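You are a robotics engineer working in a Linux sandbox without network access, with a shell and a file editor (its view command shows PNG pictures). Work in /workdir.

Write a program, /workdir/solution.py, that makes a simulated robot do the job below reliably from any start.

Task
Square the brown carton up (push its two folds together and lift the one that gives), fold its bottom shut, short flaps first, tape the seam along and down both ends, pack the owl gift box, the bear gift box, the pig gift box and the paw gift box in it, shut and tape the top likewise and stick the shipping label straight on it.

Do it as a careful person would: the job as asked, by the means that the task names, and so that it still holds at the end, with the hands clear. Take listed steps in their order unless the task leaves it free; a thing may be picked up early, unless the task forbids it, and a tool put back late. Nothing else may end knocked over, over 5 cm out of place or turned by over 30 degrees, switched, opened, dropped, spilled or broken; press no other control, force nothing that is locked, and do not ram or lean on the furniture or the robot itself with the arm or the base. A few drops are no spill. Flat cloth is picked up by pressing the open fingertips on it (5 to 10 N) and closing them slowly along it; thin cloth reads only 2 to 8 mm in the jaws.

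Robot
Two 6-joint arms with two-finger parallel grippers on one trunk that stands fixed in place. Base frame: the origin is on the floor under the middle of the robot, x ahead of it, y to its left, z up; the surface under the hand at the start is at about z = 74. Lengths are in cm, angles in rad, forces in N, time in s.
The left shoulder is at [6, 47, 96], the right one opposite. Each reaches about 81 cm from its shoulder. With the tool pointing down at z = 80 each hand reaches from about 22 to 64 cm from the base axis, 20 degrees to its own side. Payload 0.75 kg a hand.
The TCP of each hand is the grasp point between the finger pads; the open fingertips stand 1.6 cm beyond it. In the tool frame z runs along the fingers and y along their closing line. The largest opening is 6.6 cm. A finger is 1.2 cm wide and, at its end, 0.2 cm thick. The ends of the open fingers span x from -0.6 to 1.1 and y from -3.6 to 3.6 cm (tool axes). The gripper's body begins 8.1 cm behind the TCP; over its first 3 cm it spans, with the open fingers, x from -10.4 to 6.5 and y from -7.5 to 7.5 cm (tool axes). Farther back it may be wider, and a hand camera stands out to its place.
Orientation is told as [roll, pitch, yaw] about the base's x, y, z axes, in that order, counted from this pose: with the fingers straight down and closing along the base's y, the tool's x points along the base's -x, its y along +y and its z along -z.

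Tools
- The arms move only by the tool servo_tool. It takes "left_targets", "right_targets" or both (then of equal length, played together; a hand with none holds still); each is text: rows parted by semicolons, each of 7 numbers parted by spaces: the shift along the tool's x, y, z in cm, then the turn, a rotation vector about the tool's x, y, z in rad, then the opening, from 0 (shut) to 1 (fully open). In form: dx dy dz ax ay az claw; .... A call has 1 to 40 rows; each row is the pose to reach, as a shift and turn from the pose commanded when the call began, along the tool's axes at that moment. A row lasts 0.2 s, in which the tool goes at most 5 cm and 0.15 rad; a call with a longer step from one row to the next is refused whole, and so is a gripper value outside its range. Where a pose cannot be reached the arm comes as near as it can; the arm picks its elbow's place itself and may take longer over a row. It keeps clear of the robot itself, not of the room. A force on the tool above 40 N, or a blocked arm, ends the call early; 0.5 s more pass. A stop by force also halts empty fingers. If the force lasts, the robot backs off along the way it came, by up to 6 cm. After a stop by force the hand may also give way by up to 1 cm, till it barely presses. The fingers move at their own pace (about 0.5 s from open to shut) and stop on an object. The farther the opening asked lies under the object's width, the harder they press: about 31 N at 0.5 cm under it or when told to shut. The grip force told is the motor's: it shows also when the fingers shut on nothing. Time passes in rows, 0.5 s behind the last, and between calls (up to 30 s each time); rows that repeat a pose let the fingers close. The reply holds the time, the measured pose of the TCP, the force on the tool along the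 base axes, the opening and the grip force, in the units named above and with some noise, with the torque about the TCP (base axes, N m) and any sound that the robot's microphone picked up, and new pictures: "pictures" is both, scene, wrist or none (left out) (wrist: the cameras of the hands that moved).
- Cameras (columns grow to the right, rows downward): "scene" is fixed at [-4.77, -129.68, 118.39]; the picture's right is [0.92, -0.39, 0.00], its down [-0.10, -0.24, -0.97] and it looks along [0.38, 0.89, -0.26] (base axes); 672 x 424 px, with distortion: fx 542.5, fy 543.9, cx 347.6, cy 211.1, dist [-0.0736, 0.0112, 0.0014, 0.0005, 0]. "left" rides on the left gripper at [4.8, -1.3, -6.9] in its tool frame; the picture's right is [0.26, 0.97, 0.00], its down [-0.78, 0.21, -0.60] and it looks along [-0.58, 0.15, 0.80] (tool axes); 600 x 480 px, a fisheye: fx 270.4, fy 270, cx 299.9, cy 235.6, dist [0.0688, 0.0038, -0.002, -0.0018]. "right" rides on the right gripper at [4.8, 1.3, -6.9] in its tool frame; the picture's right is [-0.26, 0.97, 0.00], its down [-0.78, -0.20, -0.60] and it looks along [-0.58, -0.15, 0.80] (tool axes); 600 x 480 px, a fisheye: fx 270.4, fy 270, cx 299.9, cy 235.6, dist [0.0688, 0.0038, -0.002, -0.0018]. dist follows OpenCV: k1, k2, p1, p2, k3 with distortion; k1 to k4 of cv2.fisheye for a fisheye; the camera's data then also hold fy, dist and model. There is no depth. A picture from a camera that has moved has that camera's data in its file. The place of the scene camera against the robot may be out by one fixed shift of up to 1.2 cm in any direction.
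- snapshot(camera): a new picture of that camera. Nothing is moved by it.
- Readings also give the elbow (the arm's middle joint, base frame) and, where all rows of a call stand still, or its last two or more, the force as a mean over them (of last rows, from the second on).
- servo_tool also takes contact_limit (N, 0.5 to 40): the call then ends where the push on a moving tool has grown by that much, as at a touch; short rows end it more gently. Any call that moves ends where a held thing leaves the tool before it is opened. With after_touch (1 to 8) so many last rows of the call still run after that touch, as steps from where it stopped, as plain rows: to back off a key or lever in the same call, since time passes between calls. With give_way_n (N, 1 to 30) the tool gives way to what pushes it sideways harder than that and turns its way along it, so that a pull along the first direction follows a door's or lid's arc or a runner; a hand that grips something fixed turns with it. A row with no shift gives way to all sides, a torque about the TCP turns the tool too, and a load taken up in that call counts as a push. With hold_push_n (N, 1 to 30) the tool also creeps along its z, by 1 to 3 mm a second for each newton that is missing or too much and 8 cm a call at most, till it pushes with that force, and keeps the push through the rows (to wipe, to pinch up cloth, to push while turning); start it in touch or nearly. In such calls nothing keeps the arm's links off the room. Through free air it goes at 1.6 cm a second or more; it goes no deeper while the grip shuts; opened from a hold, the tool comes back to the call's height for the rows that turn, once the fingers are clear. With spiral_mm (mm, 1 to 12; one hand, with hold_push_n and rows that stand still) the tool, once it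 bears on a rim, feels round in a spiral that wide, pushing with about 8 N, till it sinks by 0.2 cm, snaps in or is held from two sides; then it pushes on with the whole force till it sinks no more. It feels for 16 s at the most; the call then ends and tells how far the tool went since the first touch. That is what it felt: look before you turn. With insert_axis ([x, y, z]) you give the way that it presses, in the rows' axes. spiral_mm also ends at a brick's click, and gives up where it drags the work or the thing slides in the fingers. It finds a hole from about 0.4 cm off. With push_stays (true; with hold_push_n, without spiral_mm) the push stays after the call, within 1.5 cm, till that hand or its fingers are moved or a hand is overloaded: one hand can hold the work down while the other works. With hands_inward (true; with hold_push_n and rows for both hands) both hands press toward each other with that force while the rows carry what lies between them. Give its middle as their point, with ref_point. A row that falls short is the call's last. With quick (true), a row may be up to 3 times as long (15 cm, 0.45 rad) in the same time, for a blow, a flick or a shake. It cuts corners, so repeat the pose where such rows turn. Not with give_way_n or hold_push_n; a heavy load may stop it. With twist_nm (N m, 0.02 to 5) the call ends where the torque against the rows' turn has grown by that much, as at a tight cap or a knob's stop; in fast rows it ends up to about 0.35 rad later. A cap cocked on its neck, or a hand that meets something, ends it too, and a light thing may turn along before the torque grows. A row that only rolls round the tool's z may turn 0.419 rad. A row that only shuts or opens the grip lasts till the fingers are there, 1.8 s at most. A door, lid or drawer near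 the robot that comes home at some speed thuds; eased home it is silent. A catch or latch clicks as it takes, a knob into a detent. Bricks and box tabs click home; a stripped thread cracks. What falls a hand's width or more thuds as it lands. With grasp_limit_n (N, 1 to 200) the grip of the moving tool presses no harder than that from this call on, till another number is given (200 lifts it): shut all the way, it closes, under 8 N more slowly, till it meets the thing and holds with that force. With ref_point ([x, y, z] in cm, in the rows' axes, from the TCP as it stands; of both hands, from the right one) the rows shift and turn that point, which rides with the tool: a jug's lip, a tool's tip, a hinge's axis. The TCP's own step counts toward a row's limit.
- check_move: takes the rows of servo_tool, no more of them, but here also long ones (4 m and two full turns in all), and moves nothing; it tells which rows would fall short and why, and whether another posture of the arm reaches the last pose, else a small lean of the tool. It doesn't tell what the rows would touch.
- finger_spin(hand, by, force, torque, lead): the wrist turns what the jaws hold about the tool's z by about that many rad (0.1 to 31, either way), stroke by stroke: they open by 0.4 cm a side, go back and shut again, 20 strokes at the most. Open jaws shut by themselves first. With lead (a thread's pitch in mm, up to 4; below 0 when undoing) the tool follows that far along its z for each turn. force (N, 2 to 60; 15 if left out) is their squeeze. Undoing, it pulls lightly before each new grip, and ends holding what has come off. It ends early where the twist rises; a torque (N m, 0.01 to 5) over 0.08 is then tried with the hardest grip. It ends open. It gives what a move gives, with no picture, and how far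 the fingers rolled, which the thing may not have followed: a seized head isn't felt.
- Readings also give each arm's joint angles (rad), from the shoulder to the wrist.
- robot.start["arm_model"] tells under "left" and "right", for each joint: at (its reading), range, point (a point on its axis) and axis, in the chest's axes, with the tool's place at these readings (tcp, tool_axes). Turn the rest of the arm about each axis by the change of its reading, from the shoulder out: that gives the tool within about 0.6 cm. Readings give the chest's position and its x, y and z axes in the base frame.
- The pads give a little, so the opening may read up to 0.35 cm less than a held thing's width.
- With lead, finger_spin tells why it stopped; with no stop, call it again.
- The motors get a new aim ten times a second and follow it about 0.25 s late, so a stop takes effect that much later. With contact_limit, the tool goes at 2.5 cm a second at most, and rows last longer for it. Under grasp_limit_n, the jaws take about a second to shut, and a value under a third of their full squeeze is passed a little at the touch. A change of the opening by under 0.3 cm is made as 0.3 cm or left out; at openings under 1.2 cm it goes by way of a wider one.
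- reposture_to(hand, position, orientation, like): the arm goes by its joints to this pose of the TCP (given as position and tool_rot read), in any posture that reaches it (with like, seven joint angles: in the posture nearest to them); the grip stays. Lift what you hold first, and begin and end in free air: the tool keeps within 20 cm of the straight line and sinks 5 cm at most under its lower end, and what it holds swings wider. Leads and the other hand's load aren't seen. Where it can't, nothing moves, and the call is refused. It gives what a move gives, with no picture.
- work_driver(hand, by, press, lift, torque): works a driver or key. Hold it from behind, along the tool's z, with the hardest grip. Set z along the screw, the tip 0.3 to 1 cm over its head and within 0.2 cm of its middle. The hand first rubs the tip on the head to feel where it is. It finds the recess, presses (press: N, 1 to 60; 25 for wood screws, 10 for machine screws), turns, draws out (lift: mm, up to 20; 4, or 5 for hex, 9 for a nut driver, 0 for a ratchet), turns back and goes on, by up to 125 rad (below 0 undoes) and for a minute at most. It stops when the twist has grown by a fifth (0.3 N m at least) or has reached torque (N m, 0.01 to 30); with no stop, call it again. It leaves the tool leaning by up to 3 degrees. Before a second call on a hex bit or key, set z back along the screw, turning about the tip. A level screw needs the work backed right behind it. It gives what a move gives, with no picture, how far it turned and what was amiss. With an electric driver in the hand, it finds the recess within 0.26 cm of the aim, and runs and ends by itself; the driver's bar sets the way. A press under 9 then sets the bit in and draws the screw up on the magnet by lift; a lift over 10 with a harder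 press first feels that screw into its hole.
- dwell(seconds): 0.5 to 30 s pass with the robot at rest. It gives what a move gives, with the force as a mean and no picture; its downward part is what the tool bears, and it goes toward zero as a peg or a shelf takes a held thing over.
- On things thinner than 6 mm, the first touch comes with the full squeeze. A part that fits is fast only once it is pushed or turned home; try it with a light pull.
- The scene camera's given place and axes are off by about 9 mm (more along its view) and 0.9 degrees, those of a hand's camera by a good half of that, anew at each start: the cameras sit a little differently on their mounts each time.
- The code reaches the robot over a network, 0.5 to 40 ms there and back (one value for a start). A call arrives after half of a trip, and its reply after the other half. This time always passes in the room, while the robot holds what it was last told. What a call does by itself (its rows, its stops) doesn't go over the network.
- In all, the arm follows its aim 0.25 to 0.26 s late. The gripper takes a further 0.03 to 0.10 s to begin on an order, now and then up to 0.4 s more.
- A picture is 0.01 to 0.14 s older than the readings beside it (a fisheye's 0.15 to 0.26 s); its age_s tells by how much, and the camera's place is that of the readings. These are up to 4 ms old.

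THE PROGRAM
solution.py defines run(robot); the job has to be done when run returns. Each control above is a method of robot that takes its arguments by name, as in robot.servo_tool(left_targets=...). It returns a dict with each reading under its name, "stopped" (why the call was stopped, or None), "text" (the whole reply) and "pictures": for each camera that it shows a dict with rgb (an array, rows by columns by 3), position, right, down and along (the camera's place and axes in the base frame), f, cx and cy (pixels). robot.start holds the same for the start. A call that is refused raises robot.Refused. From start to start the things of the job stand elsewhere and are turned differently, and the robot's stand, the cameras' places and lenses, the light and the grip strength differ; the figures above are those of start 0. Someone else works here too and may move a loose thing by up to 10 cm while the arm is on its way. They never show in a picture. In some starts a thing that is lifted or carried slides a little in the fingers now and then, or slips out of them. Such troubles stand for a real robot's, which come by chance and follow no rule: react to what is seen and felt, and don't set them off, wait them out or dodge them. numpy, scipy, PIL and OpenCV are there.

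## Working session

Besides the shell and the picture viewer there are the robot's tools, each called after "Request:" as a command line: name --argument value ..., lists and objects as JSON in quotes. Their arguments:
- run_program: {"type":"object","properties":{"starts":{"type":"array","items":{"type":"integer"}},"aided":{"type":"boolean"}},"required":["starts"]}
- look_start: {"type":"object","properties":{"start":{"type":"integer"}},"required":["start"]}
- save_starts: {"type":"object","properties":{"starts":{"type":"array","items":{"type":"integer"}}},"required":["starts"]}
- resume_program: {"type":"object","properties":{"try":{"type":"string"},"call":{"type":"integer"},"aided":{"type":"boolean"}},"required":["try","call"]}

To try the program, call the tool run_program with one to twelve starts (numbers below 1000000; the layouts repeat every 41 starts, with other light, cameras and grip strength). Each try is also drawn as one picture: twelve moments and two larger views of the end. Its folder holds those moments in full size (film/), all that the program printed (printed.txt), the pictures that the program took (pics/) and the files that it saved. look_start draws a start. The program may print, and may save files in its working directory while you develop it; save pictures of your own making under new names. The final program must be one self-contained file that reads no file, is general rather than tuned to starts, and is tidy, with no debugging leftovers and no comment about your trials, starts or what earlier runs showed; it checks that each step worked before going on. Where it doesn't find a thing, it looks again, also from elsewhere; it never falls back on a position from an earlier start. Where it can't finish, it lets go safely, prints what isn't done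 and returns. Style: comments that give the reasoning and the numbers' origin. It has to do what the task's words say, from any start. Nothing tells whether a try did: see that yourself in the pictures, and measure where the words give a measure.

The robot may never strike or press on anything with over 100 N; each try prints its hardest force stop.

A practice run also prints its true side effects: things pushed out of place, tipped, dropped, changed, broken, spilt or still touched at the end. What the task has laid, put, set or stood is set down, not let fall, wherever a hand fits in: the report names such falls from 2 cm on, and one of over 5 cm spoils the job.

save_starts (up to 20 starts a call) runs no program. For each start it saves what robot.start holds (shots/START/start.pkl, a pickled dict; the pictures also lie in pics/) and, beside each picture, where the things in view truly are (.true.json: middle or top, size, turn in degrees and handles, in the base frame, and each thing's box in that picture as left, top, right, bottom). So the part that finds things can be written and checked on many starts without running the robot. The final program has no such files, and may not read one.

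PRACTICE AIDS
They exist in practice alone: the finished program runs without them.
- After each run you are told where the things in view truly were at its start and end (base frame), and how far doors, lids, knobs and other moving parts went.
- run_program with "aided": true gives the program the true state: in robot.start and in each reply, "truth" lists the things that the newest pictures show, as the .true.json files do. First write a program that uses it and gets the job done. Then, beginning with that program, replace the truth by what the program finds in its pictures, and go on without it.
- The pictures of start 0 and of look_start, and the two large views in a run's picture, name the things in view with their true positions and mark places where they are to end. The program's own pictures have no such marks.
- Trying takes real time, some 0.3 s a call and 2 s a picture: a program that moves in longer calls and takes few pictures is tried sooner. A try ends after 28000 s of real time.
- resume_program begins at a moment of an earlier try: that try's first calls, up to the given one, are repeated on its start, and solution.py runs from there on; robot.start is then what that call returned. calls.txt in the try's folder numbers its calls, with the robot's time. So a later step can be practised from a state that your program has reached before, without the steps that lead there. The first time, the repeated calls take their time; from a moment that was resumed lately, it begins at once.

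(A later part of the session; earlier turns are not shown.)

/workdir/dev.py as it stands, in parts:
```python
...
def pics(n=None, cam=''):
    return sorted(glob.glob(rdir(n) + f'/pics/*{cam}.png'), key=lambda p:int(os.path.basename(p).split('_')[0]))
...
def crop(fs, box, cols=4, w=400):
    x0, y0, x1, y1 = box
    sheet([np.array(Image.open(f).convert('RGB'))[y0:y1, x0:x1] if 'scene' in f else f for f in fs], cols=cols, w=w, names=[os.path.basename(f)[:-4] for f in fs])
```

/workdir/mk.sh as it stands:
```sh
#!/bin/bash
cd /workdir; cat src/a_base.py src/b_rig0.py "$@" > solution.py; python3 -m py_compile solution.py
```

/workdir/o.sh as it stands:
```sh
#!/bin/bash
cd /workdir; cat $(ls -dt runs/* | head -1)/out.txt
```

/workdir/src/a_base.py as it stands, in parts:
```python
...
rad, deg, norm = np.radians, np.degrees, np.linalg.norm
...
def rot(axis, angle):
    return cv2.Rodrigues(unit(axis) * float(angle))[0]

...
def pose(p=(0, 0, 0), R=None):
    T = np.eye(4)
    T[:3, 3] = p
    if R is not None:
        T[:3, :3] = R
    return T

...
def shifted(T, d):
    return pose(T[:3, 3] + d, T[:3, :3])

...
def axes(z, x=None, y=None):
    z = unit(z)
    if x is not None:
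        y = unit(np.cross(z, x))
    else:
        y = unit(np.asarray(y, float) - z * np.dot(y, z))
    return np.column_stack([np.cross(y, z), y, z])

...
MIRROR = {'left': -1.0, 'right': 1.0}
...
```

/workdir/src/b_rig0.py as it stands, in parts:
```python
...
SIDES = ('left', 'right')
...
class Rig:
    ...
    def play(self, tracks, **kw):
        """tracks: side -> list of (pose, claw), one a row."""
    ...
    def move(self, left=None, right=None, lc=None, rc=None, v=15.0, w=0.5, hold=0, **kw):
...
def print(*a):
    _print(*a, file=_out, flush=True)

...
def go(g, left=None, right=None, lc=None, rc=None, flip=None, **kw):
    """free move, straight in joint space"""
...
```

Request:
resume_program --try "046_start16" --call 181 --aided true

```text
start 16: the program ran to its end; ended at 447 s after 6 calls; force stops 0; side effects: none; picture: runs/047_start16/film.png
truly, at the start (base frame, cm): brown carton middle [40.6, -7.4, 74.2], turned -103.0 degrees; owl gift box middle [35.8, 28.1, 76.1], turned -113.0 degrees; brown carton inside top [36.3, -6.4, 82.3], turned -103.0 degrees; bear gift box middle [26.8, 28.5, 75.6], turned -78.0 degrees; pig gift box middle [41.0, 12.7, 75.7], turned -110.0 degrees; paw gift box middle [31.7, 13.2, 75.4], turned -90.0 degrees; shipping label middle [48.9, 24.8, 81.5], turned -59.0 degrees; label feeder middle [51.1, 26.2, 77.7], turned -59.0 degrees; brown carton left bottom flap middle [32.8, -2.5, 74.8], turned to 0.0 degrees (shut 90.0, open 0.0); brown carton front bottom flap middle [31.7, -5.4, 74.2], turned to 0.0 degrees (shut 90.0, open 0.0); brown carton back bottom flap middle [28.1, -20.9, 75.1], turned to 0.0 degrees (shut 90.0, open 0.0); brown carton left wall middle [41.3, -4.5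, 74.8], turned to 2.0 degrees (shut 90.0, open 0.0); brown carton right bottom flap middle [27.8, -23.9, 74.5], turned to -0.0 degrees (shut 90.0, open 0.0); brown carton back wall middle [37.0, -23.0, 75.1], turned to 178.0 degrees (shut 90.0, open 0.0); brown carton right wall middle [36.3, -26.0, 74.5], turned to 2.0 degrees (shut 90.0, open 0.0); brown carton left top flap middle [49.8, -6.5, 74.8], turned to 0.0 degrees (shut 90.0, open 0.0)
truly, at the end (base frame, cm): brown carton middle [28.1, -12.6, 87.1], turned -20.0 degrees; owl gift box middle [35.8, 28.1, 76.1], turned -113.0 degrees; brown carton inside top [30.9, -4.9, 91.6], turned -20.0 degrees; pig gift box middle [41.6, 13.6, 75.7], turned -102.0 degrees; paw gift box middle [31.7, 13.2, 75.4], turned -90.0 degrees; shipping label middle [31.3, -3.9, 92.4], turned -109.0 degrees; brown carton left bottom flap middle [24.1, -2.4, 91.8], turned to 90.0 degrees (shut 90.0, open 0.0); brown carton right bottom flap middle [37.5, -7.3, 91.8], turned to 90.0 degrees (shut 90.0, open 0.0); brown carton back bottom flap middle [32.1, -0.9, 92.2], turned to 90.2 degrees (shut 90.0, open 0.0); brown carton right wall middle [41.3, -8.6, 87.1], turned to 90.8 degrees (shut 90.0, open 0.0); brown carton front bottom flap middle [29.5, -8.7, 92.2], turned to 90.2 degrees (shut 90.0, open 0.0); brown carton left wall middle [20.3, -1.0, 87.1], turned to 90.8 degrees (shut 90.0, open 0.0); brown carton back wall middle [33.4, 2.9, 87.1], turned to 89.2 degrees (shut 90.0, open 0.0); brown carton right top flap middle [41.3, -8.6, 78.4], turned to 0.0 degrees (shut 90.0, open 0.0); brown carton left top flap middle [20.2, -1.0, 78.4], turned to -0.1 degrees (shut 90.0, open 0.0); brown carton front top flap middle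 [28.1, -12.6, 78.0], turned to 0.2 degrees (shut 90.0, open 0.0)
truly, parts that move: brown carton left bottom flap turns from 90 (shut) to 0 (open) degrees: 0 at the start, 0 to 90 on the way, 90 at the end; brown carton front bottom flap turns from 90 (shut) to 0 (open) degrees: 0 at the start, 0 to 90.2 on the way, 90.2 at the end; brown carton back bottom flap turns from 90 (shut) to 0 (open) degrees: 0 at the start, 0 to 90.3 on the way, 90.2 at the end; brown carton left wall turns from 90 (shut) to 0 (open) degrees: 2 at the start, 2 to 90.8 on the way, 90.8 at the end; brown carton right bottom flap turns from 90 (shut) to 0 (open) degrees: -0 at the start, -0 to 90 on the way, 90 at the end; brown carton back wall turns from 90 (shut) to 0 (open) degrees: 178 at the start, 89.2 to 178 on the way, 89.2 at the end; brown carton right wall turns from 90 (shut) to 0 (open) degrees: 2 at the start, 2 to 90.8 on the way, 90.8 at the end; brown carton left top flap turns from 90 (shut) to 0 (open) degrees: 0 at the start, -0.1 to 0 on the way, -0.1 at the end
```

```bash
cd /workdir && ./o.sh | sed 's/[a-z][bt]f=[-0-9.]* //g'; python3 -c "
from dev import *
crop(pics(None,'scene')[1:]+pics(None,'left')[1:]+pics(None,'right')[1:],(130,0,480,330),6,300)"
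```

```text
restored /workdir/runs/046_start16/cmds.pkl 5
#1 t=442 l p=20.9 -1.6 88.0 e=-0.6 -0.2 -0.0 er=1 F=-11 6 -2 w=6.57
#1 t=442 r p=41.4 -15.8 87.6 e=0.3 -0.7 -0.4 er=2 F=11 -7 -1 w=6.58
   TRUTH bw=89.2 lw=90.8 rw=90.8 ([27.2, -15.4, 87.1], -33.0, 90) ([31.7, -8.6, 91.6], -33.0)
#2 t=444 l p=20.9 -1.7 89.0 e=-0.6 -0.2 -0.0 er=1 F=-10 5 -2 w=6.57
#2 t=444 r p=41.4 -15.9 88.7 e=0.3 -0.7 -0.4 er=2 F=10 -6 -2 w=6.58
   TRUTH bw=89.2 lw=90.8 rw=90.8 ([27.2, -15.4, 87.1], -33.0, 90) ([31.7, -8.6, 91.6], -33.0)
#3 t=444 l p=20.9 -1.7 90.0 e=-0.6 -0.2 -0.0 er=1 F=-11 7 -2 w=6.57
#3 t=444 r p=41.4 -15.8 89.5 e=0.3 -0.7 -0.5 er=2 F=11 -6 -2 w=6.58
   TRUTH bw=89.2 lw=90.8 rw=90.8 ([27.2, -15.4, 87.2], -33.0, 90) ([31.7, -8.6, 91.6], -33.0)
#4 t=445 l p=20.9 -1.7 91.0 e=-0.6 -0.2 -0.0 er=1 F=-11 7 -3 w=6.57
#4 t=445 r p=41.4 -15.8 90.5 e=0.3 -0.7 -0.5 er=2 F=10 -6 -2 w=6.58
   TRUTH bw=89.2 lw=90.8 rw=90.8 ([27.2, -15.4, 87.2], -33.0, 90) ([31.7, -8.6, 91.6], -33.0)
#5 t=446 l p=20.9 -1.7 93.1 e=-0.6 -0.3 0.1 er=1 F=-10 6 -2 w=6.57
#5 t=446 r p=41.3 -16.0 92.4 e=0.3 -0.8 -0.7 er=2 F=10 -6 -2 w=6.58
   TRUTH lw=90.8 rw=90.8 ([27.2, -15.4, 87.2], -33.0, 90) ([31.7, -8.6, 91.6], -33.0)
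#6 t=447 l p=24.1 -1.1 96.6 e=2.6 0.3 0.6 er=3 F=-0 -0 -1 w=6.57
#6 t=447 r p=38.5 -13.1 95.6 e=-2.6 2.0 -0.4 er=5 F=0 -0 -2 w=6.58
   TRUTH bw=89.2 lw=90.8 rw=90.8 ([28.1, -12.6, 87.1], -20.0, 90) ([30.9, -4.9, 91.6], -20.0)
```

View /workdir/tmp/a.png

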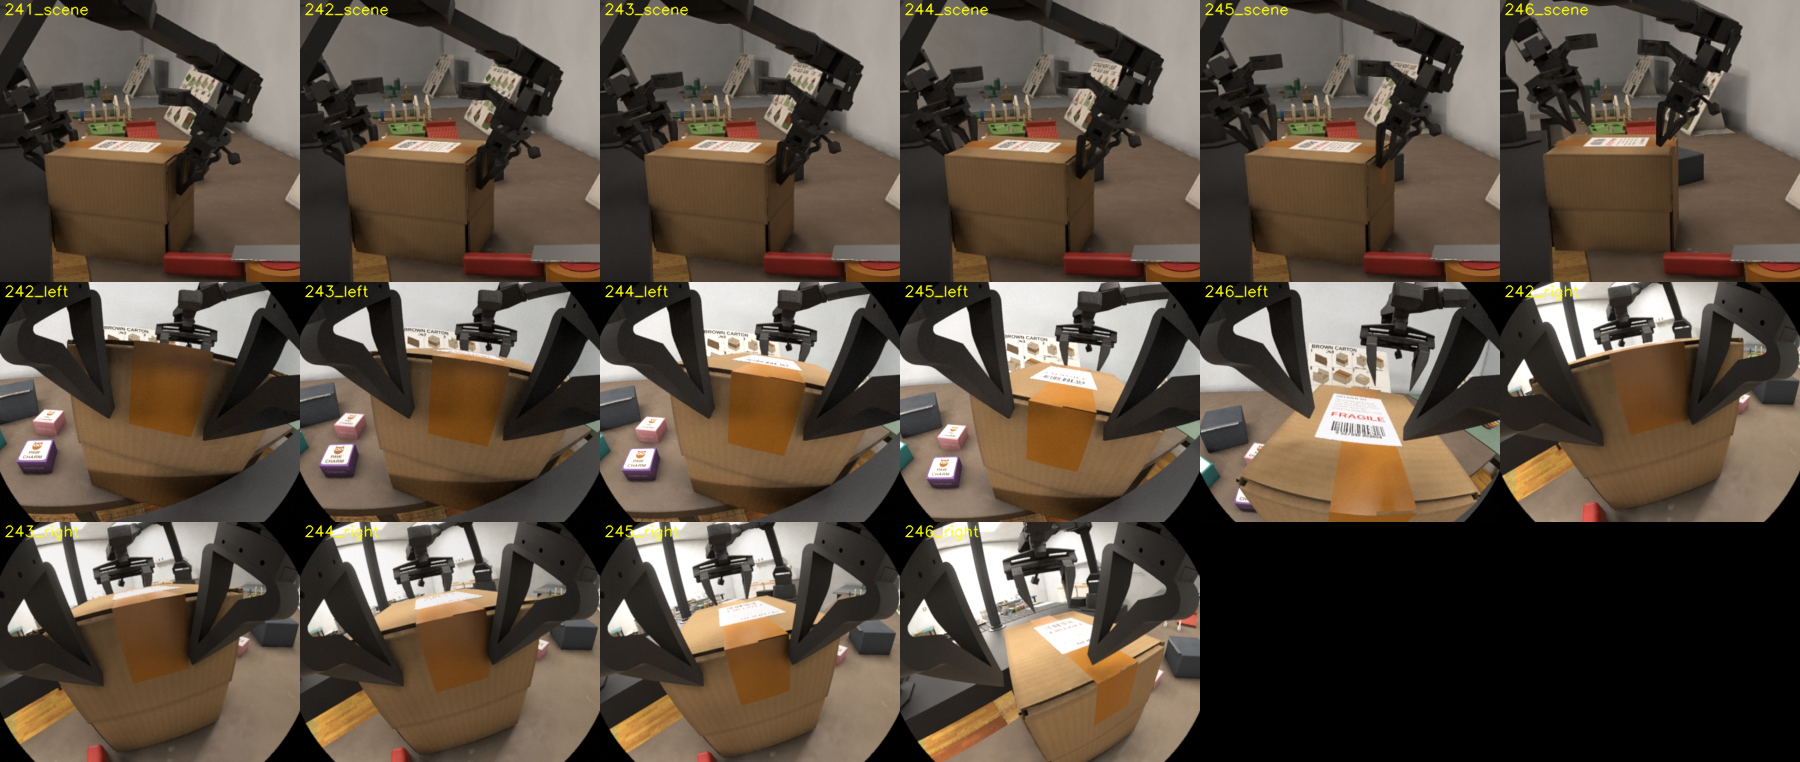

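```bash
cd /workdir && cat > exp/e39.py <<'E'
def main(g):
    A = g.mem['K'] @ pose([0, 0, 11.5])
    def H(s, C, p, out=0):
        m = -MIRROR[s]
        R = rot(Y, -m * rad(p)) @ axes(-m * X, x=-Z)
        return C @ pose([m * (11.33 + out), 0, 0], R) @ pose([-.25, 0, -1.6])
    def rows(P, F):
        return {s: [(H(s, C, p), 1, np.r_[MIRROR[s] * f * C[:3, 0], np.cross(1.6 * H(s, C, p)[:3, 2], MIRROR[s] * f * C[:3, 0])]) for (C, p), f in zip(P, F)] for s in SIDES}
    def ht(): t = g.truth['brown carton']; print('   HT', round(t['centre'][2] - 87.1, 1), t['yaw'], t['tilt'])
    go(g, **{s: shifted(H(s, A, 60, 3), 8 * Z) for s in SIDES}, lc=1, rc=1, flip={s: False for s in SIDES})
    g.move(**{s: [H(s, A, 60, 3), H(s, A, 60, .5)] for s in SIDES}, v=6)
    g.play(rows([(A, 60)] * 8, np.linspace(1, 8, 8)))
    g.play(rows([(shifted(A, z * Z), 60) for z in (1, 2, 3)], [8] * 3), pictures='scene'); ht()
    for f in (8, 6, 4, 3, 2, 1, 0):
        g.play(rows([(shifted(A, z * Z), 60) for z in (3, 3.5, 3, 3, 3)], [f] * 5), pictures='scene'); ht()
E
./mk.sh exp/e39.py
```

```text
(no output)
```

Request:
resume_program --try "043_start16" --call 161 --aided true

```text
start 16: the program ran to its end; ended at 413 s after 11 calls; force stops 0; side effects: pk carton right is still touched; pk carton left is still touched; picture: runs/048_start16/film.png
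truly, at the start (base frame, cm): brown carton middle [40.6, -7.4, 74.2], turned -103.0 degrees; owl gift box middle [35.8, 28.1, 76.1], turned -113.0 degrees; brown carton inside top [36.3, -6.4, 82.3], turned -103.0 degrees; bear gift box middle [26.8, 28.5, 75.6], turned -78.0 degrees; pig gift box middle [41.0, 12.7, 75.7], turned -110.0 degrees; paw gift box middle [31.7, 13.2, 75.4], turned -90.0 degrees; shipping label middle [48.9, 24.8, 81.5], turned -59.0 degrees; label feeder middle [51.1, 26.2, 77.7], turned -59.0 degrees; brown carton left bottom flap middle [32.8, -2.5, 74.8], turned to 0.0 degrees (shut 90.0, open 0.0); brown carton front bottom flap middle [31.7, -5.4, 74.2], turned to 0.0 degrees (shut 90.0, open 0.0); brown carton back bottom flap middle [28.1, -20.9, 75.1], turned to 0.0 degrees (shut 90.0, open 0.0); brown carton left wall middle [41.3, -4.5, 74.8], turned to 2.0 degrees (shut 90.0, open 0.0); brown carton right bottom flap middle [27.8, -23.9, 74.5], turned to -0.0 degrees (shut 90.0, open 0.0); brown carton back wall middle [37.0, -23.0, 75.1], turned to 178.0 degrees (shut 90.0, open 0.0); brown carton right wall middle [36.3, -26.0, 74.5], turned to 2.0 degrees (shut 90.0, open 0.0); brown carton left top flap middle [49.8, -6.5, 74.8], turned to 0.0 degrees (shut 90.0, open 0.0)
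truly, at the end (base frame, cm): brown carton middle [31.7, -18.7, 87.1], turned -33.0 degrees; brown carton inside top [36.1, -11.9, 91.6], turned -33.0 degrees; brown carton left wall middle [26.7, -5.7, 87.1], turned to 90.8 degrees (shut 90.0, open 0.0); brown carton right wall middle [45.4, -17.9, 87.1], turned to 90.8 degrees (shut 90.0, open 0.0); brown carton left bottom flap middle [30.1, -7.9, 91.8], turned to 90.0 degrees (shut 90.0, open 0.0); brown carton right bottom flap middle [42.0, -15.7, 91.8], turned to 90.0 degrees (shut 90.0, open 0.0); brown carton left top flap middle [26.7, -5.7, 78.4], turned to -0.1 degrees (shut 90.0, open 0.0); brown carton right top flap middle [45.4, -17.9, 78.4], turned to 0.0 degrees (shut 90.0, open 0.0); brown carton front bottom flap middle [33.9, -15.3, 92.2], turned to 90.2 degrees (shut 90.0, open 0.0); brown carton back bottom flap middle [38.2, -8.3, 92.2], turned to 90.2 degrees (shut 90.0, open 0.0); brown carton back wall middle [40.4, -4.9, 87.1], turned to 89.2 degrees (shut 90.0, open 0.0); brown carton front top flap middle [31.7, -18.7, 78.0], turned to 0.4 degrees (shut 90.0, open 0.0); brown carton back top flap middle [40.4, -4.9, 78.0], turned to 0.3 degrees (shut 90.0, open 0.0); red tape gun middle [48.1, -32.7, 76.7], turned -26.0 degrees; carton leaflet middle [80.8, -19.0, 87.3], turned -89.0 degrees; label feeder middle [50.3, 26.7, 77.7], turned -65.0 degrees
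truly, parts that move: brown carton left bottom flap turns from 90 (shut) to 0 (open) degrees: 0 at the start, 0 to 90 on the way, 90 at the end; brown carton front bottom flap turns from 90 (shut) to 0 (open) degrees: 0 at the start, 0 to 90.2 on the way, 90.2 at the end; brown carton back bottom flap turns from 90 (shut) to 0 (open) degrees: 0 at the start, 0 to 90.3 on the way, 90.2 at the end; brown carton left wall turns from 90 (shut) to 0 (open) degrees: 2 at the start, 2 to 90.8 on the way, 90.8 at the end; brown carton right bottom flap turns from 90 (shut) to 0 (open) degrees: -0 at the start, -0 to 90 on the way, 90 at the end; brown carton back wall turns from 90 (shut) to 0 (open) degrees: 178 at the start, 89.2 to 178 on the way, 89.2 at the end; brown carton right wall turns from 90 (shut) to 0 (open) degrees: 2 at the start, 2 to 90.8 on the way, 90.8 at the end; brown carton left top flap turns from 90 (shut) to 0 (open) degrees: 0 at the start, -0.1 to 0 on the way, -0.1 at the end
```

```bash
cd /workdir && ./o.sh
```

```text
restored /workdir/runs/043_start16/cmds.pkl 6
#1 t=396 l p=23.6 -3.0 95.4 e=0.1 0.0 0.4 er=1 F=-1 3 -0 w=6.57
#1 t=396 r p=47.7 -20.0 94.9 e=-0.2 0.2 -0.1 er=1 F=-4 -2 -0 w=6.58
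#2 t=399 l p=25.5 -4.3 87.3 e=-0.0 0.2 0.2 er=1 F=-2 3 0 w=6.57
#2 t=399 r p=45.9 -18.8 86.5 e=0.1 -0.0 -0.5 er=1 F=4 1 -1 w=6.58
#3 t=401 l p=25.4 -5.0 87.1 e=-0.5 -0.2 0.1 er=1 F=-11 10 -0 w=6.57
#3 t=401 r p=45.8 -19.3 86.5 e=0.3 -0.8 -0.5 er=2 F=14 -5 -1 w=6.58
#4 t=402 l p=25.4 -5.1 89.7 e=-0.5 -0.3 -0.4 er=1 F=-11 7 -2 w=6.57
#4 t=402 r p=45.8 -19.3 89.5 e=0.3 -0.9 -0.5 er=2 F=12 -6 -2 w=6.58
   HT 0.0 -34.0 90
#5 t=404 l p=25.4 -5.2 90.0 e=-0.5 -0.4 -0.0 er=1 F=-11 6 1 w=6.57
#5 t=404 r p=45.8 -19.3 89.6 e=0.4 -0.9 -0.4 er=2 F=14 -7 -0 w=6.58
   HT 0.0 -34.0 90
#6 t=405 l p=25.4 -5.1 89.9 e=-0.5 -0.3 -0.1 er=1 F=-8 3 1 w=6.57
#6 t=405 r p=45.9 -19.2 89.7 e=0.4 -0.8 -0.3 er=2 F=9 -5 1 w=6.58
   HT 0.0 -34.0 90
#7 t=407 l p=25.4 -4.9 89.6 e=-0.5 -0.1 -0.4 er=1 F=-5 0 0 w=6.57
#7 t=407 r p=45.8 -19.1 89.7 e=0.4 -0.7 -0.3 er=1 F=7 -3 1 w=6.58
   HT 0.0 -33.0 90
#8 t=408 l p=25.5 -4.8 89.8 e=-0.4 0.0 -0.3 er=1 F=-5 3 0 w=6.57
#8 t=408 r p=45.8 -19.1 89.6 e=0.4 -0.7 -0.4 er=1 F=2 -5 -1 w=6.58
   HT 0.0 -33.0 90
#9 t=410 l p=25.5 -4.8 89.7 e=-0.5 -0.0 -0.3 er=1 F=-3 0 1 w=6.57
#9 t=410 r p=45.9 -19.1 89.6 e=0.4 -0.7 -0.4 er=1 F=6 -2 1 w=6.58
   HT 0.0 -33.0 90
#10 t=412 l p=25.5 -4.7 89.8 e=-0.4 0.1 -0.2 er=1 F=-2 4 -1 w=6.57
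#10 t=412 r p=46.0 -19.0 89.7 e=0.5 -0.5 -0.3 er=1 F=4 -1 1 w=6.58
   HT 0.0 -33.0 90
#11 t=413 l p=25.6 -4.7 89.8 e=-0.4 0.0 -0.2 er=1 F=-2 0 0 w=6.57
#11 t=413 r p=46.0 -19.0 89.7 e=0.5 -0.6 -0.3 er=1 F=4 -0 0 w=6.58
   HT 0.0 -33.0 90
```

```bash
cd /workdir && ls && cat src/a_base.py && cat mk.sh o.sh o2.sh
```

```text
__pycache__
dev.py
dry.py
exp
mk.sh
o.sh
o2.sh
pics
runs
shots
solution.py
src
start0
tmp
import numpy as np
import cv2
from scipy.spatial.transform import Rotation
from scipy.optimize import least_squares
from scipy import ndimage
from scipy.spatial.distance import cdist

X, Y, Z = np.eye(3)
TABLE = 74.0
DOWN = np.diag([-1.0, 1.0, -1.0])   # tool axes at orientation [0, 0, 0]
rad, deg, norm = np.radians, np.degrees, np.linalg.norm

def vec(*a):
    return np.array(a, float)

def unit(v):
    return np.asarray(v, float) / norm(v)

def rot(axis, angle):
    return cv2.Rodrigues(unit(axis) * float(angle))[0]

def rot_of(v):
    return cv2.Rodrigues(np.array(v, float))[0]

def rotvec(R):
    return Rotation.from_matrix(R).as_rotvec()

def pose(p=(0, 0, 0), R=None):
    T = np.eye(4)
    T[:3, 3] = p
    if R is not None:
        T[:3, :3] = R
    return T

def inv(T):
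    return pose(-T[:3, :3].T @ T[:3, 3], T[:3, :3].T)

def apply(T, p):
    return np.asarray(p, float) @ T[:3, :3].T + T[:3, 3]

def shifted(T, d):
    return pose(T[:3, 3] + d, T[:3, :3])

def blend(A, B, s):
    return pose(A[:3, 3] + s * (B[:3, 3] - A[:3, 3]),
                A[:3, :3] @ rot_of(s * rotvec(A[:3, :3].T @ B[:3, :3])))

def gap(A, B):
    return norm(A[:3, 3] - B[:3, 3]), norm(rotvec(A[:3, :3].T @ B[:3, :3]))

def axes(z, x=None, y=None):
    z = unit(z)
    if x is not None:
        y = unit(np.cross(z, x))
    else:
        y = unit(np.asarray(y, float) - z * np.dot(y, z))
    return np.column_stack([np.cross(y, z), y, z])

def heading(a):
    return vec(np.cos(a), np.sin(a), 0)

def wrap(a):
    return (a + np.pi) % (2 * np.pi) - np.pi

# ---- kinematics
SHOULDER = {'left': vec(6, 47, 96), 'right': vec(6, -47, 96)}
MIRROR = {'left': -1.0, 'right': 1.0}
UPPER, BEND, FORE, HAND = np.hypot(30, 6), np.arctan2(6, 30), 30.0, 19.97
Q_LO = vec(-3.054, -1.815, 0.2, -3.054, -1.832, -3.054)
Q_HI = vec(3.054, 1.221, 3.106, 3.054, 2.199, 3.054)
FLANGE = rot(Y, -np.pi / 2) @ DOWN

def fk(side, q):
    m = MIRROR[side]
    R1 = rot(Z, m * q[0])
    elbow = SHOULDER[side] + R1 @ rot(Y, q[1]) @ vec(6, 0, 30)
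    R3 = R1 @ rot(Y, q[1] + q[2] - np.pi / 2)
    wrist = elbow + FORE * R3[:, 0]
    R = R3 @ rot(X, m * q[3]) @ rot(Y, q[4]) @ rot(X, m * q[5]) @ FLANGE
    return pose(wrist + HAND * R[:, 2], R), elbow, wrist

def ik(side, T, flip=False):
    m = MIRROR[side]
    w = T[:3, 3] - HAND * T[:3, 2] - SHOULDER[side]
    d = norm(w)
    c = (d * d - UPPER ** 2 - FORE ** 2) / (2 * UPPER * FORE)
    if abs(c) > 1:
        return None
    e = np.arccos(c)
    yaw = np.arctan2(w[1], w[0])
    lean = np.arctan2(np.hypot(w[0], w[1]), w[2]) - np.arctan2(FORE * np.sin(e), UPPER + FORE * c)
    R3 = rot(Z, yaw) @ rot(Y, lean + e - np.pi / 2)
    W = R3.T @ T[:3, :3] @ FLANGE.T
    s = -1.0 if flip else 1.0
    b = s * np.arccos(np.clip(W[0, 0], -1, 1))
    a = np.arctan2(s * W[1, 0], -s * W[2, 0])
    g = np.arctan2(s * W[0, 1], s * W[0, 2])
    return vec(m * yaw, lean - BEND, e + BEND, m * a, b, m * g)

def in_range(q, margin=0.0):
    return q is not None and bool(np.all(q > Q_LO + margin) and np.all(q < Q_HI - margin))

# ---- cameras
class View:
    def __init__(self, pic):
        self.rgb = pic['rgb']
        R = np.column_stack([pic['right'], pic['down'], pic['along']])
        u, _, vt = np.linalg.svd(R)
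        self.T = pose(pic['position'], u @ vt)
        self.f = vec(pic['f'], pic.get('fy', pic['f']))
        self.c = vec(pic['cx'], pic['cy'])
        self.k = np.array(pic.get('dist', [0] * 5), float)
        self.fish = pic.get('model') == 'fisheye'

    def project(self, P, T=None):
        p = apply(inv(self.T if T is None else T), P)
        k = self.k
        if self.fish:
            r = np.hypot(p[..., 0], p[..., 1]) + 1e-9
            t = np.minimum(np.arctan2(r, p[..., 2]), 1.5)
            t2 = t * t
            d = t * (1 + t2 * (k[0] + t2 * (k[1] + t2 * (k[2] + t2 * k[3]))))
            return p[..., :2] * (d / r)[..., None] * self.f + self.c
        x, y = (p[..., i] / np.maximum(p[..., 2], 1e-3) for i in (0, 1))
        r2 = np.minimum(x * x + y * y, 2.0)
        g = 1 + r2 * (k[0] + r2 * (k[1] + r2 * k[4]))
        return np.stack([x * g + 2 * k[2] * x * y + k[3] * (r2 + 2 * x * x),
                         y * g + k[2] * (r2 + 2 * y * y) + 2 * k[3] * x * y], -1) * self.f + self.c

    def rays(self, px, T=None):
        px = np.asarray(px, float)
        n = (px - self.c) / self.f
        k = self.k
        if self.fish:
            d = np.hypot(n[..., 0], n[..., 1]) + 1e-9
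            t = np.linspace(0, 1.5, 300)
            t2 = t * t
            t = np.interp(d, t * (1 + t2 * (k[0] + t2 * (k[1] + t2 * (k[2] + t2 * k[3])))), t)
            r = np.concatenate([n * (np.sin(t) / d)[..., None], np.cos(t)[..., None]], -1)
        else:
            u = cv2.undistortPoints(n.reshape(-1, 1, 2), np.eye(3), k).reshape(n.shape)
            r = np.concatenate([u, np.ones_like(u[..., :1])], -1)
            r /= norm(r, axis=-1, keepdims=True)
        return r @ (self.T if T is None else T)[:3, :3].T

    def on_level(self, px, z):
        r = self.rays(px)
        return self.T[:3, 3] + r * ((z - self.T[2, 3]) / r[..., 2:3])

def ik_near(side, T, q0):
    best = None
    for flip in (False, True):
        q = ik(side, T, flip)
        if q is not None:
            q[[3, 5]] = q0[[3, 5]] + wrap(q[[3, 5]] - q0[[3, 5]])
            if best is None or np.abs(q - q0).sum() < np.abs(best - q0).sum():
                best = q
    return best

# ---- body: balls (x, y, z, radius) in the tool frame
FINGER = np.array([[0, .3, 1.3, .32], [.5, .3, 1.3, .32], [-.2, .45, .3, .5], [.6, .45, .3, .5], [-.25, .8, -1, .8], [.65, .8, -1, .8],
                   [-.3, 1.25, -2.7, 1.25], [.7, 1.25, -2.7, 1.25], [-.4, 1.9, -5, 1.9], [.6, 1.9, -5, 1.9], [0, 2, -7.2, 2.1]])
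PALM = np.array([[x, y, -9.4, 1.7] for x in (-.9, .9) for y in (-6.2, -3.7, -1.2, 1.2, 3.7, 6.2)] +
                [[0, 0, z, 3.1] for z in (-12, -14.5, -17)] + [[0, 0, -20, 3.3], [-4.5, 0, -12.5, 2], [-8.6, 0, -11.6, 2.8], [3.3, 0, -8.8, 1.5]])

def hand_balls(side, claw):
    f = FINGER + [0, 3.3 * claw, 0, 0]
    return np.vstack([f, f * [1, -1, 1, 1], PALM, [5.3, 1.3 * MIRROR[side], -7.6, 1.4]])

def arm_balls(side, q, claw):
    T, elbow, wrist = fk(side, q)
    b = hand_balls(side, claw)
    b[:, :3] = apply(T, b[:, :3])
    knee = SHOULDER[side] + rot(Z, MIRROR[side] * q[0]) @ rot(Y, q[1]) @ vec(0, 0, 30)
    s = np.linspace(0, 1, 10)[:, None]
    rods = np.vstack([wrist + s * (elbow - wrist), knee + s * (SHOULDER[side] - knee)])
    return np.vstack([b, np.column_stack([rods, [3.2] * 4 + [2.4] * 5 + [3.6, 3.2] + [2.4] * 7 + [4.5] * 2])])

def block(centre, size, R=None):
    return pose(centre, R), np.array(size, float) / 2

def to_block(balls, blk):
    T, half = blk
    d = np.abs((balls[:, :3] - T[:3, 3]) @ T[:3, :3]) - half
    return norm(np.maximum(d, 0), axis=1) + np.minimum(d.max(axis=1), 0) - balls[:, 3]

def to_balls(a, b):
    return (cdist(a[:, :3], b[:, :3]) - a[:, 3:] - b[:, 3]).min(axis=1)

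STAND = block([-2.5, 0, 80.3], [41, 120, 6])

def jacobian(side, q):
    """columns: the TCP's shift (cm) and turn for each joint's radian"""
    T = fk(side, q)[0]
    cols = []
    for d in 1e-4 * np.eye(6):
        U = fk(side, q + d)[0]
        W = U[:3, :3] @ T[:3, :3].T
        cols.append([*(U[:3, 3] - T[:3, 3]), W[2, 1], W[0, 2], W[1, 0]])
    return np.array(cols).T / 1e-4
#!/bin/bash
cd /workdir; cat src/a_base.py src/b_rig0.py "$@" > solution.py; python3 -m py_compile solution.py
#!/bin/bash
cd /workdir; cat $(ls -dt runs/* | head -1)/out.txt
#!/bin/bash
/workdir/o.sh | sed "s/ROLLER read.*| true/ true/; s/ t=.* r p=.* F=/ F=/; s/[{}']//g; s/: /=/g; s/NOTE heard/**/" | tr '\n' ' ' | tr -s ' ' | sed 's/>/\n>/g'; echo
```

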